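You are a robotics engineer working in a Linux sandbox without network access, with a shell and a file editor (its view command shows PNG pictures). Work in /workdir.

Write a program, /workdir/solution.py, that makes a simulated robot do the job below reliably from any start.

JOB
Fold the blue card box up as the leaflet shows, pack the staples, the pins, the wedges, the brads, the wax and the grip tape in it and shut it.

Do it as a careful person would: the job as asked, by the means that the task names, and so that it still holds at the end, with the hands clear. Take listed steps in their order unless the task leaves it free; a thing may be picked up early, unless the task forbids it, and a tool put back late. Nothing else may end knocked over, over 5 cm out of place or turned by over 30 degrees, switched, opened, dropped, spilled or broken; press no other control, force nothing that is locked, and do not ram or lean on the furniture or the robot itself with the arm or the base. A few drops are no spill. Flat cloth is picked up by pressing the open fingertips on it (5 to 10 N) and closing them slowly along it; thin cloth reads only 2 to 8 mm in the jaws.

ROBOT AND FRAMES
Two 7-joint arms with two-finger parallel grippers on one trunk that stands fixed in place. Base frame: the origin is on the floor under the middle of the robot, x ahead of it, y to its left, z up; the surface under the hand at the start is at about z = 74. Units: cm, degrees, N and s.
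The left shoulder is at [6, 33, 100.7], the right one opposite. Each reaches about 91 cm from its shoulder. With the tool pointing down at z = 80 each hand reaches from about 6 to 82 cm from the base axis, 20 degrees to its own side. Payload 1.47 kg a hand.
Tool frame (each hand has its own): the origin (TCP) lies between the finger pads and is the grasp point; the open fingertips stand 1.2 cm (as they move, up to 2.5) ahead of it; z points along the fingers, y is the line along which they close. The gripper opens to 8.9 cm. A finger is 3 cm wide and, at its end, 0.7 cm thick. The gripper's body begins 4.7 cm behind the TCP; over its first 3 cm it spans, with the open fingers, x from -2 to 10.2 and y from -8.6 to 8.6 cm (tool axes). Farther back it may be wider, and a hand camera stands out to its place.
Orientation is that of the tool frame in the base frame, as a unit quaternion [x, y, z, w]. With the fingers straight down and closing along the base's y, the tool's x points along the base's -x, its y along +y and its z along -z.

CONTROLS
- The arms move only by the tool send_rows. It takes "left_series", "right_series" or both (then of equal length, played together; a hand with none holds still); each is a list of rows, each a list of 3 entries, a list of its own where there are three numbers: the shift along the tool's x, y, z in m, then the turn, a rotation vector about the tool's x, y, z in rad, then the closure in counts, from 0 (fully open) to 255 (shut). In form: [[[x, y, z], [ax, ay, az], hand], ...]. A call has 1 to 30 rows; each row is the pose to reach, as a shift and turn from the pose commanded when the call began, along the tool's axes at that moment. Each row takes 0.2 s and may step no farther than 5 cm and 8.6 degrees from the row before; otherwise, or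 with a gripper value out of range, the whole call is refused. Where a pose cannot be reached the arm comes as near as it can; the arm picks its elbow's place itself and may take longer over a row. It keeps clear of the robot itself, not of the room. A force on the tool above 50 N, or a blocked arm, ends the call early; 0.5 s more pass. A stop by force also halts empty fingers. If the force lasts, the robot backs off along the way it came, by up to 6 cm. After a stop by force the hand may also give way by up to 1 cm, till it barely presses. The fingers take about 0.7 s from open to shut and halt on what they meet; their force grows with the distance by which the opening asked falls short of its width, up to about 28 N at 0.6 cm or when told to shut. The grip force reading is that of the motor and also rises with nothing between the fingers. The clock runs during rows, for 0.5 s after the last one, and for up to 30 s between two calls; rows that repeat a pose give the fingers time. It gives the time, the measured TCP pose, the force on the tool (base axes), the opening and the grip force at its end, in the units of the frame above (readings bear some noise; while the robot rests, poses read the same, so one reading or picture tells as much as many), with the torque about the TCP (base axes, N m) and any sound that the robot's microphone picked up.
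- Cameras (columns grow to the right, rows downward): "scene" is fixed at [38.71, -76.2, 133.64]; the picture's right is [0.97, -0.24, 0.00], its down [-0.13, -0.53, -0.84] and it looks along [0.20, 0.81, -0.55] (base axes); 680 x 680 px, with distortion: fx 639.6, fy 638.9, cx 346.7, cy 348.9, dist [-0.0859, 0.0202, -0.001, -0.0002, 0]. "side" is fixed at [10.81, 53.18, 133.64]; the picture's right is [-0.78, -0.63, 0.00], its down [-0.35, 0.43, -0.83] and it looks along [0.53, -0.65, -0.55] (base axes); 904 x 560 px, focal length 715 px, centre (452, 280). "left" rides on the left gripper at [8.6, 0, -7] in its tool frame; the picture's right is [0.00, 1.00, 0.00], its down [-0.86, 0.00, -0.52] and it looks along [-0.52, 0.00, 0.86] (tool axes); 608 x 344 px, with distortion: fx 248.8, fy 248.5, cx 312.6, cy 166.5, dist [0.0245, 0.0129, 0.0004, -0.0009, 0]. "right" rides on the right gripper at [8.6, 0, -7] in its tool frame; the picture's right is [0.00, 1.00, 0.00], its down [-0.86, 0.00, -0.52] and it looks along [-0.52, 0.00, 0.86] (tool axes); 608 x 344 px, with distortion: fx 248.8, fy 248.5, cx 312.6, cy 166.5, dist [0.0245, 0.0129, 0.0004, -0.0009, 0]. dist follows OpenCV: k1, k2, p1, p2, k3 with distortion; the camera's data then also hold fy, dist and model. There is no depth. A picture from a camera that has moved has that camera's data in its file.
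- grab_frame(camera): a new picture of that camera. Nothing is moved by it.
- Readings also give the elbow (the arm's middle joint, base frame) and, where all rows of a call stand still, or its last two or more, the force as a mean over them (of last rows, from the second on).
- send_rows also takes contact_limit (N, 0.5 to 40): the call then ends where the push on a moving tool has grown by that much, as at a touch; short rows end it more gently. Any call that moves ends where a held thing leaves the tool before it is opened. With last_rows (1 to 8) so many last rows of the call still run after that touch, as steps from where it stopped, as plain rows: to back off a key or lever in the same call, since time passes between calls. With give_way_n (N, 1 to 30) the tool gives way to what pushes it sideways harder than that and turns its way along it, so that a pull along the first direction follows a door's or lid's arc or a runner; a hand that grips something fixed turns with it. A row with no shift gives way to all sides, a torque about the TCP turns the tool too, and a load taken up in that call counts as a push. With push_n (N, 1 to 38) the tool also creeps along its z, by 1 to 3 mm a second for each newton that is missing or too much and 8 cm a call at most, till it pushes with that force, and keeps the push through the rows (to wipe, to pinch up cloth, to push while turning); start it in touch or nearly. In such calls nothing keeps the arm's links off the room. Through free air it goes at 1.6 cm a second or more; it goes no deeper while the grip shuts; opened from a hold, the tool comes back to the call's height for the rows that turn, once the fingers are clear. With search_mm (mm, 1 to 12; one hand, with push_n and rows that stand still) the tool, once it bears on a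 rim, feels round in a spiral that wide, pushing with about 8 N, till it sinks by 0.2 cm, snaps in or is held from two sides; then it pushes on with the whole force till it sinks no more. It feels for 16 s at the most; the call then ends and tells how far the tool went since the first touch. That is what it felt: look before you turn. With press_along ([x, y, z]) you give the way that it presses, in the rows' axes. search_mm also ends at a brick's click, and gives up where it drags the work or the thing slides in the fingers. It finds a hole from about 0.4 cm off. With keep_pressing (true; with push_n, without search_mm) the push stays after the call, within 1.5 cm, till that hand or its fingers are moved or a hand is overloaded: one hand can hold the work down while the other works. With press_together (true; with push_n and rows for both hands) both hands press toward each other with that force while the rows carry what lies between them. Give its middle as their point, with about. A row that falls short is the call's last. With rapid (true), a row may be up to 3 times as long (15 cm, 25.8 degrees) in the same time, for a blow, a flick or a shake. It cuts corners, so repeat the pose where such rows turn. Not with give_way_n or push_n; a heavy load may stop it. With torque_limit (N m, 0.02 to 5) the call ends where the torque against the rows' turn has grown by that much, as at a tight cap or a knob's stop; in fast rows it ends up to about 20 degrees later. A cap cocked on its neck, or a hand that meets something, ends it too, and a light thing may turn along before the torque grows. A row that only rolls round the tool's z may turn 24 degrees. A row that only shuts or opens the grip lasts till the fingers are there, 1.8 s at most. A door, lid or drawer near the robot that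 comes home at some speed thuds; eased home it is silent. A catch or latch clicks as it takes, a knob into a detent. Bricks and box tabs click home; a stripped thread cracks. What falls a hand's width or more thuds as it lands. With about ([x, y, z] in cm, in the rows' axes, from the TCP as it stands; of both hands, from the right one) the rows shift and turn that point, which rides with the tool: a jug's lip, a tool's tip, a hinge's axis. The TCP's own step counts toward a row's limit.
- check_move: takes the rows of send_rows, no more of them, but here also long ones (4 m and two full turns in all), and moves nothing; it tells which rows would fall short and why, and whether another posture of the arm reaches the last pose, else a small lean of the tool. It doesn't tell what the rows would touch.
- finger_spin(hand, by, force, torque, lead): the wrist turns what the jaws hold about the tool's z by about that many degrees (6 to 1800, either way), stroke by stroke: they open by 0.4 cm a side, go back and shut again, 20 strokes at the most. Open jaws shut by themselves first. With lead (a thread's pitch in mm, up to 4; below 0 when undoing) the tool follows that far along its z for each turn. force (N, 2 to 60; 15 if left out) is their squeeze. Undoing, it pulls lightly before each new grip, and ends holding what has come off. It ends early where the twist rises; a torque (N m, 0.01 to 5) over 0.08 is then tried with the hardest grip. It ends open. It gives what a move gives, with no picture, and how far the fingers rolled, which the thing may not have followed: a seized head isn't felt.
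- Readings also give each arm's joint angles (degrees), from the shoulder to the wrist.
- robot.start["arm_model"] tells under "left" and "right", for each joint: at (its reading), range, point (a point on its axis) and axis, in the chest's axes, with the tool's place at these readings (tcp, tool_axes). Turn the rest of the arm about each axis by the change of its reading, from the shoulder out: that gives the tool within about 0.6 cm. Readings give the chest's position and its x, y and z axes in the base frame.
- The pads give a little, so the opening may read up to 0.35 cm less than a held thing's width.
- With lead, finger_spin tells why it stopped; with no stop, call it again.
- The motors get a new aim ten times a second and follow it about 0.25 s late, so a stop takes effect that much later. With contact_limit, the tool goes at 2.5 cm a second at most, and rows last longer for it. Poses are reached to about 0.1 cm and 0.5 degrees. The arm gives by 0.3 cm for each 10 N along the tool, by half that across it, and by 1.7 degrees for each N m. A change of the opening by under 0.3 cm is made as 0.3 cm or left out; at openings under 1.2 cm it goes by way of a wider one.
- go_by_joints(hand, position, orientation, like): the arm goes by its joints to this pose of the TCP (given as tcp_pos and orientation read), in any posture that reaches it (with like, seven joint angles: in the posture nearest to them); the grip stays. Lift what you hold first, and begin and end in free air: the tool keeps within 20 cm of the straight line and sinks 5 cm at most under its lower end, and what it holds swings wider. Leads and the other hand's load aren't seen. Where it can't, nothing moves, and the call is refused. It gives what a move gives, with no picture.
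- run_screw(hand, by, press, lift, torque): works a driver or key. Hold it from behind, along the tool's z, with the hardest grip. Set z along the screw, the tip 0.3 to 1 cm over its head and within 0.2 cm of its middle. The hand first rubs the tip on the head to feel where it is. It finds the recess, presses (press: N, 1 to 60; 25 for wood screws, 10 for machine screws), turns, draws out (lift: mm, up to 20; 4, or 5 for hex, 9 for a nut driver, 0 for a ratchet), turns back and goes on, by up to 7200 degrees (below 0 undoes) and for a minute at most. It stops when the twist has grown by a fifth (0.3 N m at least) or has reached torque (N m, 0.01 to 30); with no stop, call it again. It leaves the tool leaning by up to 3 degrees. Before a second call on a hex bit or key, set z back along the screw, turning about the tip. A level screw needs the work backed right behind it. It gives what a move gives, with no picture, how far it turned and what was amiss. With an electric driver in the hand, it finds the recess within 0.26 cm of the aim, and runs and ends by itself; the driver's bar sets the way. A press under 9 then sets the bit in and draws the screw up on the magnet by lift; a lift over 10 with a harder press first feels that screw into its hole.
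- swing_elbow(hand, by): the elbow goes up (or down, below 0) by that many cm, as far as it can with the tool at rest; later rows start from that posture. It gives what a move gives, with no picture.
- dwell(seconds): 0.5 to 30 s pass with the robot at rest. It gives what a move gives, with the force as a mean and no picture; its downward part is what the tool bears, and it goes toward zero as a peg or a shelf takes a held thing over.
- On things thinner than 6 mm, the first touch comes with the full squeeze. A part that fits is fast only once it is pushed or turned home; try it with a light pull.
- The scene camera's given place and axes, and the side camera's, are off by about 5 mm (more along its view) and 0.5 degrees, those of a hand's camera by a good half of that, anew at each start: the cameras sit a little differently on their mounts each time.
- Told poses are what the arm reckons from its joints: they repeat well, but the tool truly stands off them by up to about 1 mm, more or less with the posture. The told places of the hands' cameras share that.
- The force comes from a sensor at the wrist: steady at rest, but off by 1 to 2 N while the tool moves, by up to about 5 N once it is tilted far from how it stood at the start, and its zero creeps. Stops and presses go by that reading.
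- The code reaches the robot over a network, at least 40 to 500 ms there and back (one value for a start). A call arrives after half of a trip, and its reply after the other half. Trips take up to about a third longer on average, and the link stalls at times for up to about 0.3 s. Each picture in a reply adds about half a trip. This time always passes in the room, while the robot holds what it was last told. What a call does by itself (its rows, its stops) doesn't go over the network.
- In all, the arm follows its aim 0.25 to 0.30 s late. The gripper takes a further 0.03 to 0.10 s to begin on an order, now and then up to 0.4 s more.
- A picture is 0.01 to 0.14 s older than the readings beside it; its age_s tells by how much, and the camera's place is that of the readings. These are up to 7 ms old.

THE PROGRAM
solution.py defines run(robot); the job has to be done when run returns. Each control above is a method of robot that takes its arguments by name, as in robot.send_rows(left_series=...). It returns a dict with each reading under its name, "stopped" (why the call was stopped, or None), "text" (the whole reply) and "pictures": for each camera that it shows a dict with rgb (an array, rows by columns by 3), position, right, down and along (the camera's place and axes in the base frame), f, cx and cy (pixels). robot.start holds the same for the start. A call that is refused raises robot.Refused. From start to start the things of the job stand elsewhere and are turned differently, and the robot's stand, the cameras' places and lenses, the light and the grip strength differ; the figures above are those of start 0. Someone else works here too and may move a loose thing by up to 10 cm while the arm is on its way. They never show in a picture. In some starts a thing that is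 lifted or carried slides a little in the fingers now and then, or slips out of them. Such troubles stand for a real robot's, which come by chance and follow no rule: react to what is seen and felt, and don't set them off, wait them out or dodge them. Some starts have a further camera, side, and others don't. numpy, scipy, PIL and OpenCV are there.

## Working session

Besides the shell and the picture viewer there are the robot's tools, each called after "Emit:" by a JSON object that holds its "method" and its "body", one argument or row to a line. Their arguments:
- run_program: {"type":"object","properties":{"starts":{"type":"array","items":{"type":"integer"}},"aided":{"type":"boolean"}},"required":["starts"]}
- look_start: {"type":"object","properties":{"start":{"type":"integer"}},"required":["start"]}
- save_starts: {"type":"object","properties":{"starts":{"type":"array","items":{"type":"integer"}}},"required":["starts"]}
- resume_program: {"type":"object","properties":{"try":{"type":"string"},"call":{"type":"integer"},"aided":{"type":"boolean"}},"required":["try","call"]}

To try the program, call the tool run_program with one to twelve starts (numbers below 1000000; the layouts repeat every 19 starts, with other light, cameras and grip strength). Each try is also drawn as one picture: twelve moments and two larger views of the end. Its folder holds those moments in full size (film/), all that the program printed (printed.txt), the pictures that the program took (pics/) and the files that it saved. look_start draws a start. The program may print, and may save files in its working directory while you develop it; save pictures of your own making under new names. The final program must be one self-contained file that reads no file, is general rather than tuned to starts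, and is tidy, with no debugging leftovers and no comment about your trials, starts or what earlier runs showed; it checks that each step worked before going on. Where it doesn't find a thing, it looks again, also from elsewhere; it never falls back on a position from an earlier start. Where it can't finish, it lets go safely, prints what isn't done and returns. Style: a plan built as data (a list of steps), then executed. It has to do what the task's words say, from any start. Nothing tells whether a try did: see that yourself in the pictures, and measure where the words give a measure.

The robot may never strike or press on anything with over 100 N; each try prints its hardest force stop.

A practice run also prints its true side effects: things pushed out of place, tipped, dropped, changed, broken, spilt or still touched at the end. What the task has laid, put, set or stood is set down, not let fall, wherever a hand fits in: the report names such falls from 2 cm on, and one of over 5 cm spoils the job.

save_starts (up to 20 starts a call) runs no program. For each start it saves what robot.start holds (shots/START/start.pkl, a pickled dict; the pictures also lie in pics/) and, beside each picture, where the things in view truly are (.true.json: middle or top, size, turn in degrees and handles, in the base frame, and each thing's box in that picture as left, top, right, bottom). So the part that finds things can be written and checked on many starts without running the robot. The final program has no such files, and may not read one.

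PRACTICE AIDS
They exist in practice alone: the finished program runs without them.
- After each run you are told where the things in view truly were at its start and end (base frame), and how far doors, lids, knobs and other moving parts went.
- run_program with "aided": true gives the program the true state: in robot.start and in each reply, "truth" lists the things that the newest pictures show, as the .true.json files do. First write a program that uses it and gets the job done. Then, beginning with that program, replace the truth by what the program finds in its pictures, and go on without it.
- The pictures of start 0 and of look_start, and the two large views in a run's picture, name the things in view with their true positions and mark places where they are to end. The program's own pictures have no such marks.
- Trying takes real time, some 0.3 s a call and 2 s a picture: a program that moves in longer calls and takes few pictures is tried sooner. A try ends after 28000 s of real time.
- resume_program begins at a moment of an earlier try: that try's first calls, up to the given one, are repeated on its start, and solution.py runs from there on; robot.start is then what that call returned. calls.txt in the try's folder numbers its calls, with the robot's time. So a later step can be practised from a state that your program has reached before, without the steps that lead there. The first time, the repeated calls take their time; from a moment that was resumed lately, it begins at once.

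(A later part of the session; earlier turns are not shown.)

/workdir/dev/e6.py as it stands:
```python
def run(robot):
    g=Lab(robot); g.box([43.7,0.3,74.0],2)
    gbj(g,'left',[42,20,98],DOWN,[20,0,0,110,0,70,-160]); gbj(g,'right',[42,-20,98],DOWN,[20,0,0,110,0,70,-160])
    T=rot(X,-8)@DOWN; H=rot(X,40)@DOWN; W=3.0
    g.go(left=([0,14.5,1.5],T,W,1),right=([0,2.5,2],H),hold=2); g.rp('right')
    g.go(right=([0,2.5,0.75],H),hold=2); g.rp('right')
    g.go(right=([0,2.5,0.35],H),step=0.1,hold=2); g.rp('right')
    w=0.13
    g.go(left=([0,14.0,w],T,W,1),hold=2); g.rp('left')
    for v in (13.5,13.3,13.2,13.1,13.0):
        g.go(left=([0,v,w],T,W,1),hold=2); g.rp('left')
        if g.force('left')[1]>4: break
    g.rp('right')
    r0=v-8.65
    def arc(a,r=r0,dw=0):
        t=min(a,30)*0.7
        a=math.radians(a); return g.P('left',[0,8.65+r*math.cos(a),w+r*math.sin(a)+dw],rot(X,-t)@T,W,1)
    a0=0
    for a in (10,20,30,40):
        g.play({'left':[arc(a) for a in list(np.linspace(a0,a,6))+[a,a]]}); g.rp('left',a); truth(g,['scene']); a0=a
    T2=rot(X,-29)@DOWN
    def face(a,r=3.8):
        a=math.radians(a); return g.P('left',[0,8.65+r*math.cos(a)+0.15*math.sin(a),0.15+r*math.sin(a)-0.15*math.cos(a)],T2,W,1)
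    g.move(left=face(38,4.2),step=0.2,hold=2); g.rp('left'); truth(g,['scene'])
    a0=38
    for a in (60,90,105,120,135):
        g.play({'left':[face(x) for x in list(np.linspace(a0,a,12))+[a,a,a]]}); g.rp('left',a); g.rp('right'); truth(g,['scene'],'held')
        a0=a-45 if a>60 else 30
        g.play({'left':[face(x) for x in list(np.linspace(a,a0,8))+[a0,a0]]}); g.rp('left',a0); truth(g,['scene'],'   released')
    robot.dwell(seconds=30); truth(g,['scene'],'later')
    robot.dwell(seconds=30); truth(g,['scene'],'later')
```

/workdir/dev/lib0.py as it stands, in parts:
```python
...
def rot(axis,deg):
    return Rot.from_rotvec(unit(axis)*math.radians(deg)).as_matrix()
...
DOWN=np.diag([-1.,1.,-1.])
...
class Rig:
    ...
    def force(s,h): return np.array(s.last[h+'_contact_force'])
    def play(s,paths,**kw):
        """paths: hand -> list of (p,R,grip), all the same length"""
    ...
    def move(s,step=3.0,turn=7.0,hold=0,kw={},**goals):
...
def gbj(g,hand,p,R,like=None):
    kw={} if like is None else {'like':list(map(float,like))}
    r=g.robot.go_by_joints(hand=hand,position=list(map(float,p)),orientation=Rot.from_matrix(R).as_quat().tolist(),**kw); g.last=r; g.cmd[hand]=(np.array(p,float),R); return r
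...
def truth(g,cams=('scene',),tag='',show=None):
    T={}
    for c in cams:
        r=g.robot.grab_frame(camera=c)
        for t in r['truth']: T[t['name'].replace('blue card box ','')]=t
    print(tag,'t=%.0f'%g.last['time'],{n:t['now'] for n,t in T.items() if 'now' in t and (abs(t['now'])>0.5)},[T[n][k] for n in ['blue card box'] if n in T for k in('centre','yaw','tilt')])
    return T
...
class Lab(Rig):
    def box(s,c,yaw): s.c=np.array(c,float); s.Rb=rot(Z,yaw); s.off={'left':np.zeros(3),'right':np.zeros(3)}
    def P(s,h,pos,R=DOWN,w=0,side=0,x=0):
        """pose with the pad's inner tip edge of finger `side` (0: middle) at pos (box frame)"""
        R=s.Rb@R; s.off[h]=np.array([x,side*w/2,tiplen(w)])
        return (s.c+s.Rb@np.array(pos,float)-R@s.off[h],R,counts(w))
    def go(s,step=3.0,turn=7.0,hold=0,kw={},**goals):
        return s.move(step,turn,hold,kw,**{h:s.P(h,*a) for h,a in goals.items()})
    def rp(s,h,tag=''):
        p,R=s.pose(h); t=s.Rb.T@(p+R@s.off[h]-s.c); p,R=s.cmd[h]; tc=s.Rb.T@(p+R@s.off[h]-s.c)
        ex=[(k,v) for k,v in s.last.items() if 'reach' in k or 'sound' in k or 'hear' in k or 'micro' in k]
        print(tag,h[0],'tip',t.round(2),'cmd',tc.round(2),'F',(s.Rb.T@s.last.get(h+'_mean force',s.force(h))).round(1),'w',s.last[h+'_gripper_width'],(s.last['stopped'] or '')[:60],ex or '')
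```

Emit:
{"method": "run_program", "body": {
  "starts": [17],
  "aided": true
}}

```text
start 17: the program ran to its end; ended at 128 s after 45 calls; force stops 0; side effects: spares box is still touched; picture: runs/008_start17/film.png
truly, at the start (base frame, cm): blue card box middle [43.6, 0.2, 74.1], turned -88.0 degrees; staples middle [39.2, 21.8, 74.9], turned -104.0 degrees; blue card box inside top [43.8, 0.2, 74.3], turned -88.0 degrees; pins middle [71.4, -16.6, 74.9], turned -67.0 degrees; wedges middle [31.6, 24.2, 74.9], turned -45.0 degrees; brads middle [56.2, -18.8, 74.9], turned 31.0 degrees; wax middle [47.7, -22.3, 74.9], turned -1.0 degrees; grip tape middle [46.8, 25.9, 74.9], turned -151.0 degrees; blue card box left back ear middle [52.5, 11.5, 74.1], turned to 0.0 degrees (shut 90.0, open 0.0); blue card box left lid wing middle [61.7, 10.8, 74.1], turned to 0.0 degrees (shut 90.0, open 0.0); blue card box right side middle [44.0, -10.9, 74.1], turned to 0.0 degrees (shut 90.0, open 0.0); blue card box left side middle [43.3, 11.3, 74.1], turned to 0.0 degrees (shut 90.0, open 0.0); blue card box right front ear middle [34.5, -11.2, 74.1], turned to -0.0 degrees (shut 90.0, open 0.0); blue card box right back ear middle [53.2, -10.6, 74.1], turned to 0.0 degrees (shut 90.0, open 0.0); blue card box lid middle [61.7, 0.8, 74.1], turned to -0.0 degrees (shut 90.0, open 0.0); blue card box back wall middle [52.9, 0.5, 74.1], turned to -0.0 degrees (shut 90.0, open 0.0)
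truly, at the end (base frame, cm): blue card box middle [43.7, 0.0, 74.1], turned -88.0 degrees; staples middle [39.2, 21.8, 74.9], turned -104.0 degrees; blue card box inside top [43.8, 0.1, 74.3], turned -88.0 degrees; pins middle [71.4, -16.6, 74.9], turned -67.0 degrees; wedges middle [31.6, 24.2, 74.9], turned -45.0 degrees; brads middle [56.2, -18.8, 74.9], turned 31.0 degrees; wax middle [47.7, -22.3, 74.9], turned -1.0 degrees; grip tape middle [46.8, 25.9, 74.9], turned -151.0 degrees; blue card box left side middle [43.3, 11.1, 74.2], turned to 0.6 degrees (shut 90.0, open 0.0); blue card box back wall middle [53.0, 0.4, 74.1], turned to 0.0 degrees (shut 90.0, open 0.0); blue card box front wall middle [34.3, -0.3, 74.1], turned to 0.0 degrees (shut 90.0, open 0.0); blue card box left back ear middle [52.5, 11.4, 74.2], turned to 0.0 degrees (shut 90.0, open 0.0); blue card box left front ear middle [33.8, 10.8, 74.2], turned to -0.0 degrees (shut 90.0, open 0.0); blue card box wall top middle [31.6, -0.4, 74.2], turned to -0.0 degrees (shut 90.0, open 0.0); blue card box right side middle [44.1, -11.0, 74.1], turned to 0.0 degrees (shut 90.0, open 0.0); blue card box inner wall middle [28.9, -0.5, 74.2], turned to -0.0 degrees (shut 90.0, open 0.0)
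truly, parts that move: blue card box left back ear turns from 90 (shut) to 0 (open) degrees: 0 at the start, 0 to 0 on the way, 0 at the end; blue card box left lid wing turns from 90 (shut) to 0 (open) degrees: 0 at the start, 0 to 0 on the way, 0 at the end; blue card box right side turns from 90 (shut) to 0 (open) degrees: 0 at the start, 0 to 0 on the way, 0 at the end; blue card box left side turns from 90 (shut) to 0 (open) degrees: 0 at the start, 0 to 0.7 on the way, 0.6 at the end; blue card box right front ear turns from 90 (shut) to 0 (open) degrees: -0 at the start, -0 to -0 on the way, -0 at the end; blue card box right back ear turns from 90 (shut) to 0 (open) degrees: 0 at the start, 0 to 0 on the way, 0 at the end; blue card box lid turns from 90 (shut) to 0 (open) degrees: -0 at the start, -0 to -0 on the way, -0 at the end; blue card box back wall turns from 90 (shut) to 0 (open) degrees: -0 at the start, -0 to -0 on the way, 0 at the end
eft side': 0.7} [[43.7, 0.0, 74.1], -88.0, 0]
20 l tip [-0.01 12.77  1.65] cmd [ 0.   12.74  1.62] F [-0.1 -0.1  0.2] w 2.95  
 t=24 {'left side': 0.7} [[43.7, 0.0, 74.1], -88.0, 0]
30 l tip [ 0.01 12.39  2.28] cmd [ 0.   12.42  2.3 ] F [-0.1 -0.1 -0.1] w 2.95  
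 t=27 {'left side': 0.7} [[43.7, 0.0, 74.1], -88.0, 0]
40 l tip [-0.03 11.98  2.87] cmd [ 0.   11.98  2.93] F [-0.  -0.1 -0.2] w 2.95  
 t=30 {'left side': 0.7} [[43.7, 0.0, 74.1], -88.0, 0]
 l tip [-0.02 12.07  2.64] cmd [ 0.   12.05  2.62] F [-0.2 -0.2  0.1] w 2.95  
 t=31 {'left side': 0.7} [[43.7, 0.0, 74.1], -88.0, 0]
60 l tip [ 0.03 10.7   3.39] cmd [-0.   10.68  3.37] F [-0.2  0.1 -0. ] w 2.95  
 r tip [0.04 2.51 0.55] cmd [-0.    2.5   0.35] F [ 0.2 -1.6  4.3] w 0.0  
held t=35 {'left side': 0.7} [[43.7, 0.0, 74.1], -88.0, 0]
30 l tip [-0.02 11.99  1.97] cmd [-0.   12.02  1.92] F [-0.1 -0.1  0. ] w 2.95  
   released t=38 {'left side': 0.7} [[43.7, 0.0, 74.1], -88.0, 0]
90 l tip [-0.01  8.85  3.99] cmd [0.   8.8  3.95] F [-0.1  0.  -0.1] w 2.95  
 r tip [0.04 2.51 0.55] cmd [-0.    2.5   0.35] F [ 0.1 -1.4  4.3] w 0.0  
held t=42 {'left side': 0.7} [[43.7, 0.0, 74.1], -88.0, 0]
45 l tip [-0.   11.39  2.7 ] cmd [-0.   11.44  2.73] F [ 0.  -0.1  0.1] w 2.95  
   released t=45 {'left side': 0.7} [[43.7, 0.0, 74.1], -88.0, 0]
105 l tip [0.02 7.82 3.84] cmd [-0.    7.81  3.86] F [-0.1  0.1 -0.2] w 2.95  
 r tip [0.04 2.52 0.55] cmd [-0.    2.5   0.35] F [ 0.2 -1.2  4.3] w 0.0  
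held t=49 {'left side': 0.7} [[43.7, 0.0, 74.1], -88.0, 0]
60 l tip [ 0.   10.65  3.38] cmd [-0.   10.68  3.37] F [-0.1 -0.1 -0.1] w 2.95  
   released t=52 {'left side': 0.7} [[43.7, 0.0, 74.1], -88.0, 0]
120 l tip [0.   6.83 3.53] cmd [-0.    6.88  3.52] F [-0.2  0.1 -0.1] w 2.95  
 r tip [0.05 2.52 0.55] cmd [-0.    2.5   0.35] F [ 0.3 -1.1  4.3] w 0.0  
held t=56 {'left side': 0.7} [[43.7, 0.0, 74.1], -88.0, 0]
75 l tip [0.02 9.76 3.82] cmd [-0.    9.78  3.78] F [-0.1 -0.  -0.1] w 2.95  
   released t=59 {'left side': 0.7} [[43.7, 0.0, 74.1], -88.0, 0]
135 l tip [-0.05  6.1   2.98] cmd [0.   6.07 2.94] F [-0.1 -0.   0.1] w 2.95  
 r tip [0.05 2.52 0.55] cmd [-0.    2.5   0.35] F [ 0.3 -1.   4.4] w 0.0  
held t=63 {'left side': 0.7} [[43.7, 0.0, 74.1], -88.0, 0]
90 l tip [0.01 8.78 3.96] cmd [0.   8.8  3.95] F [-0.1  0.1 -0. ] w 2.95  
   released t=66 {'left side': 0.7} [[43.7, 0.0, 74.1], -88.0, 0]
later t=66 {'left side': 0.7} [[43.7, 0.0, 74.1], -88.0, 0]
later t=66 {'left side': 0.6} [[43.7, 0.0, 74.1], -88.0, 0]
```

```bash
cd /workdir; head -24 $(ls -d runs/* | tail -1)/printed.txt
```

```text
 r tip [0.04 2.5  2.  ] cmd [-0.   2.5  2. ] F [ 0.7 -0.1 -0.3] w 0.0  
 r tip [-0.01  2.51  0.77] cmd [-0.    2.5   0.75] F [ 0.5 -0.4 -0. ] w 0.0  
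 r tip [0.   2.5  0.55] cmd [-0.    2.5   0.35] F [-0.4 -1.9  4.3] w 0.0  
 l tip [ 0.02 14.02  0.11] cmd [-0.   14.    0.13] F [-0.2 -0.   0.5] w 3.0  
 l tip [ 0.02 13.52  0.1 ] cmd [ 0.   13.5   0.13] F [-0.1  0.   0.1] w 2.95  
 l tip [-0.01 13.31  0.12] cmd [ 0.   13.3   0.13] F [0.2 0.8 0.2] w 3.0  
 l tip [-0.01 13.29  0.13] cmd [ 0.   13.2   0.13] F [0.6 2.4 0.2] w 3.04  
 l tip [-0.01 13.25  0.12] cmd [-0.   13.1   0.13] F [-0.7  4.   1.3] w 3.04  
 l tip [-0.01 13.22  0.12] cmd [ 0.   13.    0.13] F [0.6 4.3 0.9] w 3.04  
 r tip [0.03 2.47 0.55] cmd [-0.    2.5   0.35] F [-0.2 -2.4  4.6] w 0.0  
10 l tip [-0.06 12.92  0.89] cmd [ 0.   12.93  0.89] F [-0.3 -0.3  0.2] w 2.95  
 t=22 {'left side': 0.7} [[43.7, 0.0, 74.1], -88.0, 0]
20 l tip [-0.01 12.77  1.65] cmd [ 0.   12.74  1.62] F [-0.1 -0.1  0.2] w 2.95  
 t=24 {'left side': 0.7} [[43.7, 0.0, 74.1], -88.0, 0]
30 l tip [ 0.01 12.39  2.28] cmd [ 0.   12.42  2.3 ] F [-0.1 -0.1 -0.1] w 2.95  
 t=27 {'left side': 0.7} [[43.7, 0.0, 74.1], -88.0, 0]
40 l tip [-0.03 11.98  2.87] cmd [ 0.   11.98  2.93] F [-0.  -0.1 -0.2] w 2.95  
 t=30 {'left side': 0.7} [[43.7, 0.0, 74.1], -88.0, 0]
 l tip [-0.02 12.07  2.64] cmd [ 0.   12.05  2.62] F [-0.2 -0.2  0.1] w 2.95  
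 t=31 {'left side': 0.7} [[43.7, 0.0, 74.1], -88.0, 0]
60 l tip [ 0.03 10.7   3.39] cmd [-0.   10.68  3.37] F [-0.2  0.1 -0. ] w 2.95  
 r tip [0.04 2.51 0.55] cmd [-0.    2.5   0.35] F [ 0.2 -1.6  4.3] w 0.0  
held t=35 {'left side': 0.7} [[43.7, 0.0, 74.1], -88.0, 0]
30 l tip [-0.02 11.99  1.97] cmd [-0.   12.02  1.92] F [-0.1 -0.1  0. ] w 2.95  
```

```bash
cd /workdir/dev && python3 - <<'E'
s=open('e6.py').read()
s=s.replace("g.go(right=([0,2.5,0.35],H),step=0.1,hold=2); g.rp('right')","g.go(right=([0,2.5,-0.1],H),step=0.1,hold=2); g.rp('right')")
s=s.replace("if g.force('left')[1]>4: break","if g.force('left')[1]>5.5: break").replace("(13.5,13.3,13.2,13.1,13.0)","(13.3,13.1,13.0,12.9,12.8)")
s=s.replace("g.rp('left',a); g.rp('right'); truth","g.rp('left',a); truth").replace("g.rp('left',a0); truth","truth")
s=s.replace("robot.dwell(seconds=30); truth(g,['scene'],'later')\n    robot","robot")
open('e6.py','w').write(s)
E
cat lib0.py kin.py e6.py > ../solution.py
```

```text
(no output)
```

Emit:
{"method": "run_program", "body": {
  "starts": [17],
  "aided": true
}}

```text
start 17: the program ran to its end; ended at 98 s after 43 calls; force stops 0; side effects: spares box is still touched; picture: runs/009_start17/film.png
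truly, at the start (base frame, cm): blue card box middle [43.6, 0.2, 74.1], turned -88.0 degrees; staples middle [39.2, 21.8, 74.9], turned -104.0 degrees; blue card box inside top [43.8, 0.2, 74.3], turned -88.0 degrees; pins middle [71.4, -16.6, 74.9], turned -67.0 degrees; wedges middle [31.6, 24.2, 74.9], turned -45.0 degrees; brads middle [56.2, -18.8, 74.9], turned 31.0 degrees; wax middle [47.7, -22.3, 74.9], turned -1.0 degrees; grip tape middle [46.8, 25.9, 74.9], turned -151.0 degrees; blue card box left back ear middle [52.5, 11.5, 74.1], turned to 0.0 degrees (shut 90.0, open 0.0); blue card box left lid wing middle [61.7, 10.8, 74.1], turned to 0.0 degrees (shut 90.0, open 0.0); blue card box right side middle [44.0, -10.9, 74.1], turned to 0.0 degrees (shut 90.0, open 0.0); blue card box left side middle [43.3, 11.3, 74.1], turned to 0.0 degrees (shut 90.0, open 0.0); blue card box right front ear middle [34.5, -11.2, 74.1], turned to -0.0 degrees (shut 90.0, open 0.0); blue card box right back ear middle [53.2, -10.6, 74.1], turned to 0.0 degrees (shut 90.0, open 0.0); blue card box lid middle [61.7, 0.8, 74.1], turned to -0.0 degrees (shut 90.0, open 0.0); blue card box back wall middle [52.9, 0.5, 74.1], turned to -0.0 degrees (shut 90.0, open 0.0)
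truly, at the end (base frame, cm): blue card box middle [43.7, 0.3, 74.1], turned -88.0 degrees; staples middle [39.2, 21.8, 74.9], turned -104.0 degrees; blue card box inside top [43.8, 0.3, 74.3], turned -88.0 degrees; pins middle [71.4, -16.6, 74.9], turned -67.0 degrees; wedges middle [31.6, 24.2, 74.9], turned -45.0 degrees; brads middle [56.2, -18.8, 74.9], turned 31.0 degrees; wax middle [47.7, -22.3, 74.9], turned -1.0 degrees; grip tape middle [46.8, 25.9, 74.9], turned -151.0 degrees; blue card box left side middle [43.3, 11.3, 74.1], turned to 0.0 degrees (shut 90.0, open 0.0); blue card box back wall middle [53.0, 0.5, 74.1], turned to 0.0 degrees (shut 90.0, open 0.0); blue card box front wall middle [34.3, 0.0, 74.1], turned to 0.0 degrees (shut 90.0, open 0.0); blue card box left back ear middle [52.6, 11.6, 74.2], turned to 0.1 degrees (shut 90.0, open 0.0); blue card box left front ear middle [33.8, 11.0, 74.2], turned to 0.0 degrees (shut 90.0, open 0.0); blue card box right side middle [44.0, -10.8, 74.2], turned to 0.0 degrees (shut 90.0, open 0.0); blue card box wall top middle [31.6, -0.1, 74.2], turned to -0.0 degrees (shut 90.0, open 0.0); blue card box inner wall middle [28.9, -0.2, 74.2], turned to -0.0 degrees (shut 90.0, open 0.0)
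truly, parts that move: blue card box left back ear turns from 90 (shut) to 0 (open) degrees: 0 at the start, 0 to 0.1 on the way, 0.1 at the end; blue card box left lid wing turns from 90 (shut) to 0 (open) degrees: 0 at the start, 0 to 0 on the way, 0 at the end; blue card box right side turns from 90 (shut) to 0 (open) degrees: 0 at the start, 0 to 0 on the way, 0 at the end; blue card box left side turns from 90 (shut) to 0 (open) degrees: 0 at the start, 0 to 0 on the way, 0 at the end; blue card box right front ear turns from 90 (shut) to 0 (open) degrees: -0 at the start, -0 to -0 on the way, -0 at the end; blue card box right back ear turns from 90 (shut) to 0 (open) degrees: 0 at the start, 0 to 0 on the way, 0 at the end; blue card box lid turns from 90 (shut) to 0 (open) degrees: -0 at the start, -0 to -0 on the way, -0 at the end; blue card box back wall turns from 90 (shut) to 0 (open) degrees: -0 at the start, -0 to -0 on the way, 0 at the end
 r tip [-0.    2.57  1.93] cmd [-0.   2.5  2. ] F [ 0.8 -0.1 -0.3] w 0.0  
 r tip [-0.06  2.52  0.73] cmd [-0.    2.5   0.75] F [ 0.5 -0.4  0. ] w 0.0  
 r tip [0.   2.55 0.52] cmd [-0.   2.5 -0.1] F [-2.2 -4.8 12.6] w 0.0  
 l tip [-0.01 13.98  0.11] cmd [-0.   14.    0.13] F [-0.1 -0.1  0.1] w 2.95  
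 l tip [-0.01 13.33  0.15] cmd [ 0.   13.3   0.13] F [-0.3  0.3  0.3] w 3.0  
 l tip [-0.   13.13  0.32] cmd [-0.   13.1   0.13] F [-0.8  2.2  4.2] w 3.0  
 l tip [ 0.04 13.07  0.34] cmd [ 0.   13.    0.13] F [-1.   3.   4.9] w 3.04  
 l tip [ 0.07 12.93  0.36] cmd [-0.   12.9   0.13] F [-0.6  3.   5. ] w 3.04  
 l tip [ 0.07 12.93  0.36] cmd [ 0.   12.8   0.13] F [-0.4  2.9  4.8] w 3.04  
 r tip [0.01 2.55 0.52] cmd [-0.   2.5 -0.1] F [-1.8 -4.4 12.3] w 0.0  
10 l tip [ 0.   12.75  0.84] cmd [ 0.   12.74  0.85] F [-0.2 -0.2  0.2] w 2.95  
 t=23 {} [[43.6, 0.2, 74.1], -88.0, 0]
20 l tip [-0.02 12.57  1.57] cmd [ 0.   12.55  1.55] F [-0.2 -0.2  0.2] w 2.95  
 t=25 {} [[43.6, 0.2, 74.1], -88.0, 0]
30 l tip [-0.01 12.23  2.23] cmd [-0.   12.24  2.2 ] F [-0.2 -0.1  0. ] w 2.95  
 t=28 {} [[43.6, 0.2, 74.1], -88.0, 0]
40 l tip [-0.03 11.88  2.83] cmd [-0.   11.83  2.8 ] F [-0.1 -0.  -0.1] w 2.95  
 t=30 {} [[43.6, 0.2, 74.1], -88.0, 0]
 l tip [-0.06 12.02  2.62] cmd [ 0.   12.05  2.62] F [-0.1 -0.1  0.1] w 2.95  
 t=32 {} [[43.6, 0.2, 74.1], -88.0, 0]
60 l tip [ 0.02 10.7   3.41] cmd [-0.   10.68  3.37] F [ 0.   0.1 -0.2] w 2.95  
held t=36 {} [[43.6, 0.2, 74.1], -88.0, 0]
   released t=39 {} [[43.6, 0.2, 74.1], -88.0, 0]
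90 l tip [-0.    8.81  3.95] cmd [0.   8.8  3.95] F [ 0.   0.  -0.1] w 2.95  
held t=43 {} [[43.6, 0.2, 74.1], -88.0, 0]
   released t=46 {} [[43.6, 0.2, 74.1], -88.0, 0]
105 l tip [0.03 7.81 3.87] cmd [-0.    7.81  3.86] F [-0.1  0.1 -0.1] w 2.95  
held t=50 {} [[43.6, 0.2, 74.1], -88.0, 0]
   released t=53 {} [[43.7, 0.2, 74.1], -88.0, 0]
120 l tip [0.01 6.94 3.54] cmd [-0.    6.88  3.52] F [-0.2  0.1 -0. ] w 2.95  
held t=57 {} [[43.7, 0.2, 74.1], -88.0, 0]
   released t=60 {} [[43.7, 0.2, 74.1], -88.0, 0]
135 l tip [-0.01  6.07  3.01] cmd [0.   6.07 2.94] F [-0.1  0.1 -0. ] w 2.95  
held t=64 {} [[43.7, 0.2, 74.1], -88.0, 0]
   released t=67 {} [[43.7, 0.2, 74.1], -88.0, 0]
later t=67 {} [[43.7, 0.3, 74.1], -88.0, 0]
```

```bash
cd /workdir/dev && cat > e7.py <<'E'
def run(robot):
    g=Lab(robot); g.box([43.6,0.2,74.0],2)
    gbj(g,'left',[42,20,98],DOWN,[20,0,0,110,0,70,-160]); gbj(g,'right',[42,-20,98],DOWN,[20,0,0,110,0,70,-160])
    H=rot(X,40)@DOWN
    g.go(left=([0,14.5,1.5],DOWN,8.89,1),right=([0,-1,2],H),hold=2)
    g.go(right=([0,-1,-0.6],H),step=0.2,hold=2); g.rp('right')
    for tilt,W,w,step in [(3,8.89,0.05,.1),(3,8.89,-0.1,.1),(3,8.89,-0.1,.4),(3,8.89,0.1,.1),(3,8.89,0.15,.1),(6,5,0.05,.1),(6,5,-0.1,.1),(10,3,0.1,.1),(10,3,-0.05,.1),(20,3,0.0,.1)]:
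        T=rot(X,-tilt)@DOWN
        print('tilt',tilt,'W',W,'w',w,'step',step)
        g.go(left=([0,14.2,1],T,W,1),hold=3)
        g.go(left=([0,14.2,w],T,W,1),step=0.3,hold=2); g.rp('left')
        g.go(left=([0,12.9,w],T,W,1),step=step,hold=2); g.rp('left')
        g.go(left=([0,14.2,w+0.1],T,W,1),step=0.3)
    g.rp('right')
    truth(g)
E
cat lib0.py kin.py e7.py > ../solution.py
```

```text
(no output)
```

Emit:
{"method": "run_program", "body": {
  "starts": [17],
  "aided": true
}}

```text
start 17: the program ran to its end; ended at 98 s after 45 calls; force stops 0; side effects: spares box is still touched; picture: runs/010_start17/film.png
truly, at the start (base frame, cm): blue card box middle [43.6, 0.2, 74.1], turned -88.0 degrees; staples middle [39.2, 21.8, 74.9], turned -104.0 degrees; blue card box inside top [43.8, 0.2, 74.3], turned -88.0 degrees; pins middle [71.4, -16.6, 74.9], turned -67.0 degrees; wedges middle [31.6, 24.2, 74.9], turned -45.0 degrees; brads middle [56.2, -18.8, 74.9], turned 31.0 degrees; wax middle [47.7, -22.3, 74.9], turned -1.0 degrees; grip tape middle [46.8, 25.9, 74.9], turned -151.0 degrees; blue card box left back ear middle [52.5, 11.5, 74.1], turned to 0.0 degrees (shut 90.0, open 0.0); blue card box left lid wing middle [61.7, 10.8, 74.1], turned to 0.0 degrees (shut 90.0, open 0.0); blue card box right side middle [44.0, -10.9, 74.1], turned to 0.0 degrees (shut 90.0, open 0.0); blue card box left side middle [43.3, 11.3, 74.1], turned to 0.0 degrees (shut 90.0, open 0.0); blue card box right front ear middle [34.5, -11.2, 74.1], turned to -0.0 degrees (shut 90.0, open 0.0); blue card box right back ear middle [53.2, -10.6, 74.1], turned to 0.0 degrees (shut 90.0, open 0.0); blue card box lid middle [61.7,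 0.8, 74.1], turned to -0.0 degrees (shut 90.0, open 0.0); blue card box back wall middle [52.9, 0.5, 74.1], turned to -0.0 degrees (shut 90.0, open 0.0)
truly, at the end (base frame, cm): blue card box middle [43.8, 0.3, 74.1], turned -88.0 degrees; staples middle [39.2, 21.8, 74.9], turned -104.0 degrees; blue card box inside top [43.9, 0.3, 74.3], turned -88.0 degrees; pins middle [71.4, -16.6, 74.9], turned -67.0 degrees; wedges middle [31.6, 24.2, 74.9], turned -45.0 degrees; brads middle [56.2, -18.8, 74.9], turned 31.0 degrees; wax middle [47.7, -22.3, 74.9], turned -1.0 degrees; grip tape middle [46.8, 25.9, 74.9], turned -151.0 degrees; blue card box left side middle [43.4, 11.3, 74.1], turned to 0.0 degrees (shut 90.0, open 0.0); blue card box right side middle [44.1, -10.8, 74.2], turned to 0.1 degrees (shut 90.0, open 0.0); blue card box back wall middle [53.1, 0.6, 74.1], turned to 0.1 degrees (shut 90.0, open 0.0); blue card box front wall middle [34.4, 0.0, 74.1], turned to 0.0 degrees (shut 90.0, open 0.0); blue card box left front ear middle [33.9, 11.0, 74.2], turned to 0.1 degrees (shut 90.0, open 0.0); blue card box left back ear middle [52.7, 11.6, 74.2], turned to 0.2 degrees (shut 90.0, open 0.0); blue card box wall top middle [31.7, -0.1, 74.2], turned to -0.0 degrees (shut 90.0, open 0.0); blue card box right back ear middle [53.4, -10.4, 74.2], turned to 0.1 degrees (shut 90.0, open 0.0)
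truly, parts that move: blue card box left back ear turns from 90 (shut) to 0 (open) degrees: 0 at the start, 0 to 0.2 on the way, 0.2 at the end; blue card box left lid wing turns from 90 (shut) to 0 (open) degrees: 0 at the start, 0 to 0 on the way, 0 at the end; blue card box right side turns from 90 (shut) to 0 (open) degrees: 0 at the start, 0 to 0.1 on the way, 0.1 at the end; blue card box left side turns from 90 (shut) to 0 (open) degrees: 0 at the start, -0.1 to 0.9 on the way, 0 at the end; blue card box right front ear turns from 90 (shut) to 0 (open) degrees: -0 at the start, -0 to -0 on the way, -0 at the end; blue card box right back ear turns from 90 (shut) to 0 (open) degrees: 0 at the start, 0 to 0.1 on the way, 0.1 at the end; blue card box lid turns from 90 (shut) to 0 (open) degrees: -0 at the start, -0 to -0 on the way, -0 at the end; blue card box back wall turns from 90 (shut) to 0 (open) degrees: -0 at the start, -0 to 0.1 on the way, 0.1 at the end
 r tip [ 0.01 -0.95  0.5 ] cmd [-0.  -1.  -0.6] F [-6.5 -7.3 27. ] w 0.0  
tilt 3 W 8.89 w 0.05 step 0.1
 l tip [-0.01 14.16  0.07] cmd [-0.   14.2   0.05] F [-0.  -0.1  0.2] w 8.88  
 l tip [-0.05 13.43  0.06] cmd [-0.   12.9   0.05] F [-0.7  8.   2.5] w 8.92  
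tilt 3 W 8.89 w -0.1 step 0.1
 l tip [ 0.   14.13  0.04] cmd [-0.  14.2 -0.1] F [-0.9 -0.1  2.9] w 8.88  
 l tip [ 0.01 13.44  0.04] cmd [-0.  12.9 -0.1] F [-0.7  9.5  5.7] w 8.92  
tilt 3 W 8.89 w -0.1 step 0.4
 l tip [ 0.02 14.15  0.04] cmd [-0.  14.2 -0.1] F [-0.9  0.4  2.9] w 8.88  
 l tip [ 0.02 13.45  0.03] cmd [-0.  12.9 -0.1] F [-0.8  8.5  5. ] w 8.92  
tilt 3 W 8.89 w 0.1 step 0.1
 l tip [-0.04 14.22  0.13] cmd [-0.  14.2  0.1] F [-0.2  0.   0.1] w 8.88  
 l tip [-0.01 13.47  0.04] cmd [-0.  12.9  0.1] F [-0.1  7.9  0.4] w 8.88  
tilt 3 W 8.89 w 0.15 step 0.1
 l tip [-0.01 14.14  0.15] cmd [-0.   14.2   0.15] F [-0.  -0.2  0. ] w 8.88  
 l tip [ 0.05 13.01  0.31] cmd [-0.   12.9   0.15] F [-0.3  2.6  4.2] w 8.88  
tilt 6 W 5 w 0.05 step 0.1
 l tip [-0.08 14.15  0.11] cmd [-0.   14.2   0.05] F [-0.1  0.  -0. ] w 5.0  
 l tip [-0.01 13.38  0.05] cmd [ 0.   12.9   0.05] F [-0.8  8.6  2.5] w 5.17  
tilt 6 W 5 w -0.1 step 0.1
 l tip [-0.03 14.21  0.05] cmd [-0.  14.2 -0.1] F [-0.6  0.8  4.1] w 5.0  
 l tip [ 0.02 13.39  0.05] cmd [ 0.  12.9 -0.1] F [-1.5  9.1  5.6] w 5.17  
tilt 10 W 3 w 0.1 step 0.1
 l tip [-0.06 14.18  0.13] cmd [-0.  14.2  0.1] F [-0.2  0.   0.2] w 3.0  
 l tip [-0.06 13.38  0.12] cmd [-0.  12.9  0.1] F [-1.2  8.6  2.2] w 3.12  
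tilt 10 W 3 w -0.05 step 0.1
 l tip [-0.   14.17  0.13] cmd [-0.   14.2  -0.05] F [-0.9  0.5  3.2] w 3.0  
 l tip [ 0.06 13.39  0.12] cmd [-0.   12.9  -0.05] F [-0.4  8.7  6.8] w 3.12  
tilt 20 W 3 w 0.0 step 0.1
 l tip [-0.07 14.26  0.17] cmd [-0.  14.2  0. ] F [-2.7  1.9  5.8] w 3.0  
 l tip [ 0.11 13.13  0.35] cmd [-0.  12.9  0. ] F [-1.8  6.4 10.6] w 3.04  
 r tip [ 0.23 -0.82  0.51] cmd [-0.  -1.  -0.6] F [-2.3 -2.  24.4] w 0.0  
 t=98 {} [[43.8, 0.3, 74.1], -88.0, 0]
```

```bash
cd /workdir/dev && cat > e6.py <<'E'
def run(robot):
    g=Lab(robot); g.box([43.65,0.25,74.0],2)
    gbj(g,'left',[42,20,98],DOWN,[20,0,0,110,0,70,-160]); gbj(g,'right',[42,-20,98],DOWN,[20,0,0,110,0,70,-160])
    T=rot(X,-6)@DOWN; H=rot(X,40)@DOWN; W=5.0
    g.go(left=([0,14.5,1.5],T,W,1),right=([0,1.5,2],H),hold=2)
    g.go(right=([0,1.5,-0.4],H),step=0.2,hold=2); g.rp('right')
    w=-0.05
    g.go(left=([0,14.2,w],T,W,1),step=0.3,hold=2)
    g.go(left=([0,12.9,w],T,W,1),step=0.2,hold=2); g.rp('left')
    r0=12.9-8.65; w=0.05
    def arc(a,r=r0,dw=0):
        t=-a*0.0
        a=math.radians(a); return g.P('left',[0,8.65+r*math.cos(a),w+r*math.sin(a)+dw],rot(X,-t)@T,W,1)
    a0=0
    for a in (5,10,15,20,25):
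        g.play({'left':[arc(a) for a in list(np.linspace(a0,a,4))+[a,a]]}); g.rp('left',a); truth(g,['scene']); a0=a
    g.move(left=arc(25,5.8),step=0.3,hold=2); truth(g,['scene'],'released')
    T2=rot(X,-30)@DOWN
    g.go(left=([0,14.2,0.4],T2,W,1),step=0.5,hold=2); g.rp('left')
    for v,w in ((13.0,0.5),(12.5,0.9),(12,1.3),(11.3,1.6)):
        g.go(left=([0,v,w],T2,W,1),step=0.2,hold=2); g.rp('left'); truth(g)
    def face(a,r=3.5):
        a=math.radians(a); return g.P('left',[0,8.65+r*math.cos(a)+0.15*math.sin(a),0.15+r*math.sin(a)-0.15*math.cos(a)],T2,W,1)
    g.move(left=face(45),step=0.2,hold=2); g.rp('left'); truth(g,['scene'])
    a0=45
    for a in (60,90,105,120,135):
        g.play({'left':[face(x) for x in list(np.linspace(a0,a,12))+[a,a,a]]}); g.rp('left',a); truth(g,['scene'],'held')
        a0=a-45 if a>60 else 30
        g.play({'left':[face(x) for x in list(np.linspace(a,a0,8))+[a0,a0]]}); truth(g,['scene'],'   released')
    robot.dwell(seconds=30); truth(g,['scene'],'later')
E
cat lib0.py kin.py e6.py > ../solution.py
```

```text
(no output)
```

Emit:
{"method": "run_program", "body": {
  "starts": [17],
  "aided": true
}}

```text
start 17: the program ran to its end; ended at 109 s after 51 calls; force stops 0; side effects: spares box is still touched; picture: runs/011_start17/film.png
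truly, at the start (base frame, cm): blue card box middle [43.6, 0.2, 74.1], turned -88.0 degrees; staples middle [39.2, 21.8, 74.9], turned -104.0 degrees; blue card box inside top [43.8, 0.2, 74.3], turned -88.0 degrees; pins middle [71.4, -16.6, 74.9], turned -67.0 degrees; wedges middle [31.6, 24.2, 74.9], turned -45.0 degrees; brads middle [56.2, -18.8, 74.9], turned 31.0 degrees; wax middle [47.7, -22.3, 74.9], turned -1.0 degrees; grip tape middle [46.8, 25.9, 74.9], turned -151.0 degrees; blue card box left back ear middle [52.5, 11.5, 74.1], turned to 0.0 degrees (shut 90.0, open 0.0); blue card box left lid wing middle [61.7, 10.8, 74.1], turned to 0.0 degrees (shut 90.0, open 0.0); blue card box right side middle [44.0, -10.9, 74.1], turned to 0.0 degrees (shut 90.0, open 0.0); blue card box left side middle [43.3, 11.3, 74.1], turned to 0.0 degrees (shut 90.0, open 0.0); blue card box right front ear middle [34.5, -11.2, 74.1], turned to -0.0 degrees (shut 90.0, open 0.0); blue card box right back ear middle [53.2, -10.6, 74.1], turned to 0.0 degrees (shut 90.0, open 0.0); blue card box lid middle [61.7, 0.8, 74.1], turned to -0.0 degrees (shut 90.0, open 0.0); blue card box back wall middle [52.9, 0.5, 74.1], turned to -0.0 degrees (shut 90.0, open 0.0)
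truly, at the end (base frame, cm): blue card box middle [43.7, 0.3, 74.1], turned -88.0 degrees; staples middle [39.2, 21.8, 74.9], turned -104.0 degrees; blue card box inside top [43.9, 0.3, 74.3], turned -88.0 degrees; pins middle [71.4, -16.6, 74.9], turned -67.0 degrees; wedges middle [31.6, 24.2, 74.9], turned -45.0 degrees; brads middle [56.2, -18.8, 74.9], turned 31.0 degrees; wax middle [47.7, -22.3, 74.9], turned -1.0 degrees; grip tape middle [46.8, 25.9, 74.9], turned -151.0 degrees; blue card box left side middle [43.4, 11.3, 74.2], turned to 0.1 degrees (shut 90.0, open 0.0); blue card box back wall middle [53.0, 0.6, 74.1], turned to 0.1 degrees (shut 90.0, open 0.0); blue card box front wall middle [34.4, 0.0, 74.1], turned to 0.0 degrees (shut 90.0, open 0.0); blue card box right side middle [44.1, -10.8, 74.2], turned to 0.1 degrees (shut 90.0, open 0.0); blue card box left front ear middle [33.9, 11.0, 74.2], turned to -0.0 degrees (shut 90.0, open 0.0); blue card box left back ear middle [52.6, 11.6, 74.2], turned to 0.1 degrees (shut 90.0, open 0.0); blue card box wall top middle [31.7, -0.1, 74.2], turned to -0.0 degrees (shut 90.0, open 0.0); blue card box right back ear middle [53.3, -10.5, 74.2], turned to 0.1 degrees (shut 90.0, open 0.0)
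truly, parts that move: blue card box left back ear turns from 90 (shut) to 0 (open) degrees: 0 at the start, 0 to 0.1 on the way, 0.1 at the end; blue card box left lid wing turns from 90 (shut) to 0 (open) degrees: 0 at the start, 0 to 0 on the way, 0 at the end; blue card box right side turns from 90 (shut) to 0 (open) degrees: 0 at the start, 0 to 0.1 on the way, 0.1 at the end; blue card box left side turns from 90 (shut) to 0 (open) degrees: 0 at the start, 0 to 14.2 on the way, 0.1 at the end; blue card box right front ear turns from 90 (shut) to 0 (open) degrees: -0 at the start, -0 to -0 on the way, -0 at the end; blue card box right back ear turns from 90 (shut) to 0 (open) degrees: 0 at the start, 0 to 0.1 on the way, 0.1 at the end; blue card box lid turns from 90 (shut) to 0 (open) degrees: -0 at the start, -0 to -0 on the way, -0 at the end; blue card box back wall turns from 90 (shut) to 0 (open) degrees: -0 at the start, -0 to 0.1 on the way, 0.1 at the end
 r tip [-0.02  1.57  0.51] cmd [-0.   1.5 -0.4] F [-5.1 -6.3 21.3] w 0.0  
 l tip [ 0.01 13.31  0.06] cmd [ 0.   12.9  -0.05] F [0.  7.  4.4] w 5.12  
5 l tip [ 0.03 13.28  0.29] cmd [ 0.   12.88  0.42] F [ 1.9  6.5 -0.4] w 5.12  
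 t=18 {'left side': 2.7} [[43.7, 0.2, 74.1], -88.0, 0]
10 l tip [ 0.04 13.24  0.69] cmd [ 0.   12.84  0.79] F [ 2.1  6.4 -0.9] w 5.12  
 t=20 {'left side': 7.6} [[43.7, 0.2, 74.1], -88.0, 0]
15 l tip [ 0.02 13.2   0.95] cmd [-0.   12.76  1.15] F [ 2.4  7.4 -1.5] w 5.12  
 t=22 {'left side': 10.8} [[43.7, 0.2, 74.1], -88.0, 0]
20 l tip [-0.01 13.12  1.27] cmd [ 0.   12.64  1.5 ] F [ 1.1  7.1 -1.5] w 5.12  
 t=25 {'left side': 14.2} [[43.7, 0.2, 74.1], -88.0, 0]
25 l tip [-0.02 12.47  1.81] cmd [ 0.   12.5   1.85] F [-0.1  0.   0. ] w 5.0  
 t=27 {} [[43.7, 0.2, 74.1], -88.0, 0]
released t=29 {} [[43.7, 0.2, 74.1], -88.0, 0]
 l tip [ 0.   14.15  0.44] cmd [-0.  14.2  0.4] F [-0.2 -0.1  0.3] w 5.0  
 l tip [ 0.02 13.05  0.57] cmd [ 0.  13.   0.5] F [-0.1  0.   0.2] w 5.0  
 t=34 {} [[43.7, 0.2, 74.1], -88.0, 0]
 l tip [ 0.   12.47  0.94] cmd [-0.  12.5  0.9] F [-0.1  0.  -0.2] w 5.0  
 t=37 {} [[43.7, 0.2, 74.1], -88.0, 0]
 l tip [-0.03 12.05  1.32] cmd [ 0.  12.   1.3] F [-0.3  0.1 -0.2] w 5.0  
 t=39 {} [[43.7, 0.2, 74.1], -88.0, 0]
 l tip [-0.03 11.27  1.63] cmd [-0.  11.3  1.6] F [-0.  0.  0.] w 5.0  
 t=41 {} [[43.7, 0.2, 74.1], -88.0, 0]
 l tip [-0.01 11.21  2.58] cmd [-0.   11.23  2.52] F [-0.1  0.1 -0. ] w 5.0  
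 t=43 {} [[43.7, 0.2, 74.1], -88.0, 0]
60 l tip [-0.02 10.56  3.17] cmd [ 0.   10.53  3.11] F [-0.1  0.2 -0.1] w 5.0  
held t=47 {} [[43.7, 0.2, 74.1], -88.0, 0]
   released t=50 {} [[43.7, 0.2, 74.1], -88.0, 0]
90 l tip [-0.04  8.78  3.69] cmd [0.   8.8  3.65] F [-0.1  0.1 -0.1] w 5.0  
held t=54 {} [[43.7, 0.2, 74.1], -88.0, 0]
   released t=57 {} [[43.7, 0.2, 74.1], -88.0, 0]
105 l tip [-0.07  7.91  3.6 ] cmd [-0.    7.89  3.57] F [0.  0.1 0. ] w 5.0  
held t=61 {} [[43.7, 0.2, 74.1], -88.0, 0]
   released t=64 {} [[43.7, 0.2, 74.1], -88.0, 0]
120 l tip [-0.07  7.04  3.31] cmd [-0.    7.03  3.26] F [ 0.   0.1 -0.1] w 5.0  
held t=68 {} [[43.7, 0.3, 74.1], -88.0, 0]
   released t=71 {} [[43.7, 0.3, 74.1], -88.0, 0]
135 l tip [-0.05  6.28  2.76] cmd [0.   6.28 2.73] F [-0.   0.1 -0.1] w 5.0  
held t=75 {} [[43.7, 0.3, 74.1], -88.0, 0]
   released t=78 {} [[43.7, 0.3, 74.1], -88.0, 0]
later t=78 {} [[43.7, 0.3, 74.1], -88.0, 0]
```

```bash
cd /workdir/dev && python3 - <<'E'
s=open('e6.py').read()
a=s.index("    w=-0.05"); b=s.index("    T2=rot")
s=s[:a]+'''    for vv in (12.6,12.35,12.1):
        w=-0.1
        g.go(left=([0,14.2,1],T,W,1))
        g.go(left=([0,14.2,w],T,W,1),step=0.3,hold=2)
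        g.go(left=([0,vv,w],T,W,1),step=0.3,hold=2); g.rp('left')
        r0=vv-8.65; w=0.05
        def arc(a,r=r0,dw=0):
            a=math.radians(a); return g.P('left',[0,8.65+r*math.cos(a),w+r*math.sin(a)+dw],T,W,1)
        g.play({'left':[arc(a) for a in list(np.linspace(0,45,12))+[45,45]]}); g.rp('left'); t=truth(g,['scene'])
        g.move(left=arc(45,6.5),step=0.5,hold=2); t=truth(g,['scene'],'released')
        if t['left side']['now']>5: break
'''+s[b:]
s=s.replace("[0,1.5,-0.4]","[0,1.5,-0.7]").replace("((13.0,0.5),(12.5,0.9),(12,1.3),(11.3,1.6))","((12.5,0.9),(11.3,1.6))")
open('e6.py','w').write(s)
E
cat lib0.py kin.py e6.py > ../solution.py
```

```text
(no output)
```

Emit:
{"method": "run_program", "body": {
  "starts": [17],
  "aided": true
}}

```text
start 17: the program ran to its end; ended at 102 s after 40 calls; force stops 0; side effects: spares box is still touched; spares box left side is still touched; picture: runs/012_start17/film.png
truly, at the start (base frame, cm): blue card box middle [43.6, 0.2, 74.1], turned -88.0 degrees; staples middle [39.2, 21.8, 74.9], turned -104.0 degrees; blue card box inside top [43.8, 0.2, 74.3], turned -88.0 degrees; pins middle [71.4, -16.6, 74.9], turned -67.0 degrees; wedges middle [31.6, 24.2, 74.9], turned -45.0 degrees; brads middle [56.2, -18.8, 74.9], turned 31.0 degrees; wax middle [47.7, -22.3, 74.9], turned -1.0 degrees; grip tape middle [46.8, 25.9, 74.9], turned -151.0 degrees; blue card box left back ear middle [52.5, 11.5, 74.1], turned to 0.0 degrees (shut 90.0, open 0.0); blue card box left lid wing middle [61.7, 10.8, 74.1], turned to 0.0 degrees (shut 90.0, open 0.0); blue card box right side middle [44.0, -10.9, 74.1], turned to 0.0 degrees (shut 90.0, open 0.0); blue card box left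 side middle [43.3, 11.3, 74.1], turned to 0.0 degrees (shut 90.0, open 0.0); blue card box right front ear middle [34.5, -11.2, 74.1], turned to -0.0 degrees (shut 90.0, open 0.0); blue card box right back ear middle [53.2, -10.6, 74.1], turned to 0.0 degrees (shut 90.0, open 0.0); blue card box lid middle [61.7, 0.8, 74.1], turned to -0.0 degrees (shut 90.0, open 0.0); blue card box back wall middle [52.9, 0.5, 74.1], turned to -0.0 degrees (shut 90.0, open 0.0)
truly, at the end (base frame, cm): blue card box middle [43.8, 0.3, 74.1], turned -88.0 degrees; staples middle [39.2, 21.8, 74.9], turned -104.0 degrees; blue card box inside top [43.9, 0.3, 74.3], turned -88.0 degrees; pins middle [71.4, -16.6, 74.9], turned -67.0 degrees; wedges middle [31.6, 24.2, 74.9], turned -45.0 degrees; brads middle [56.2, -18.8, 74.9], turned 31.0 degrees; wax middle [47.7, -22.3, 74.9], turned -1.0 degrees; grip tape middle [46.8, 25.9, 74.9], turned -151.0 degrees; blue card box left side middle [43.5, 9.0, 76.6], turned to 89.9 degrees (shut 90.0, open 0.0); blue card box back wall middle [53.1, 0.6, 74.1], turned to 0.1 degrees (shut 90.0, open 0.0); blue card box front wall middle [34.4, 0.0, 74.1], turned to 0.0 degrees (shut 90.0, open 0.0); blue card box left front ear middle [34.0, 8.7, 76.6], turned to -0.0 degrees (shut 90.0, open 0.0); blue card box left back ear middle [52.8, 9.2, 76.5], turned to 0.0 degrees (shut 90.0, open 0.0); blue card box right side middle [44.1, -10.7, 74.2], turned to 0.1 degrees (shut 90.0, open 0.0); blue card box wall top middle [31.7, -0.1, 74.2], turned to -0.0 degrees (shut 90.0, open 0.0); blue card box right back ear middle [53.4, -10.4, 74.2], turned to 0.1 degrees (shut 90.0, open 0.0)
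truly, parts that move: blue card box left back ear turns from 90 (shut) to 0 (open) degrees: 0 at the start, 0 to 0.1 on the way, 0 at the end; blue card box left lid wing turns from 90 (shut) to 0 (open) degrees: 0 at the start, 0 to 0 on the way, 0 at the end; blue card box right side turns from 90 (shut) to 0 (open) degrees: 0 at the start, 0 to 0.1 on the way, 0.1 at the end; blue card box left side turns from 90 (shut) to 0 (open) degrees: 0 at the start, 0 to 132.7 on the way, 89.9 at the end; blue card box right front ear turns from 90 (shut) to 0 (open) degrees: -0 at the start, -0 to -0 on the way, -0 at the end; blue card box right back ear turns from 90 (shut) to 0 (open) degrees: 0 at the start, 0 to 0.1 on the way, 0.1 at the end; blue card box lid turns from 90 (shut) to 0 (open) degrees: -0 at the start, -0 to -0 on the way, -0 at the end; blue card box back wall turns from 90 (shut) to 0 (open) degrees: -0 at the start, -0 to 0.1 on the way, 0.1 at the end
 r tip [0.04 1.56 0.51] cmd [-0.   1.5 -0.7] F [-6.7 -8.6 28.3] w 0.0  
 l tip [ 0.07 13.3   0.05] cmd [ 0.  12.6 -0.1] F [ 0.8 11.   5.6] w 5.19  
 l tip [ 0.06 12.25  2.86] cmd [-0.   11.44  2.84] F [-0.4 13.9  5.5] w 5.28  
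 t=20 {'left side': 36.5} [[43.7, 0.2, 74.1], -88.0, 0]
released t=23 {'left side': 14.2} [[43.7, 0.2, 74.1], -88.0, 0]
 l tip [-0.02 14.17  0.48] cmd [-0.  14.2  0.4] F [-0.1 -0.1  0.1] w 5.0  
 l tip [-0.   12.61  0.85] cmd [-0.  12.5  0.9] F [-0.3  3.6 -0. ] w 5.04  
 t=31 {'left side': 21.0} [[43.7, 0.3, 74.1], -88.0, 0]
 l tip [ 0.02 11.51  1.62] cmd [-0.  11.3  1.6] F [ 0.3  5.1 -0.5] w 5.08  
 t=34 {'left side': 39.6} [[43.7, 0.3, 74.1], -88.0, 0]
 l tip [-0.08 11.22  2.45] cmd [-0.   11.23  2.52] F [-0.7  1.7 -2.8] w 5.04  
 t=36 {'left side': 48.1} [[43.7, 0.3, 74.1], -88.0, 0]
60 l tip [-0.01 10.56  3.11] cmd [ 0.   10.53  3.11] F [ 1.   2.3 -3.5] w 5.04  
held t=40 {'left side': 59.5} [[43.7, 0.3, 74.1], -88.0, 0]
   released t=43 {'left side': 39.3} [[43.7, 0.3, 74.1], -88.0, 0]
90 l tip [-0.06  8.86  3.67] cmd [0.   8.8  3.65] F [-0.6  3.8 -0.8] w 5.04  
held t=47 {'left side': 87.7} [[43.7, 0.3, 74.1], -88.0, 0]
   released t=50 {'left side': 49.6} [[43.7, 0.3, 74.1], -88.0, 0]
105 l tip [-0.08  7.91  3.64] cmd [-0.    7.89  3.57] F [-1.4  3.5  0.6] w 5.04  
held t=54 {'left side': 102.8} [[43.7, 0.3, 74.1], -88.0, 0]
   released t=57 {'left side': 60.2} [[43.7, 0.3, 74.1], -88.0, 0]
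120 l tip [-0.05  7.08  3.37] cmd [-0.    7.03  3.26] F [-0.6  3.   1.8] w 5.04  
held t=60 {'left side': 116.9} [[43.7, 0.3, 74.1], -88.0, 0]
   released t=64 {'left side': 75.1} [[43.7, 0.3, 74.1], -88.0, 0]
135 l tip [-0.05  6.32  2.84] cmd [0.   6.28 2.73] F [-1.2  2.1  2.5] w 5.0  
held t=68 {'left side': 132.7} [[43.7, 0.3, 74.1], -88.0, 0]
   released t=70 {'left side': 89.8} [[43.7, 0.3, 74.1], -88.0, 0]
later t=70 {'left side': 89.9} [[43.8, 0.3, 74.1], -88.0, 0]
```

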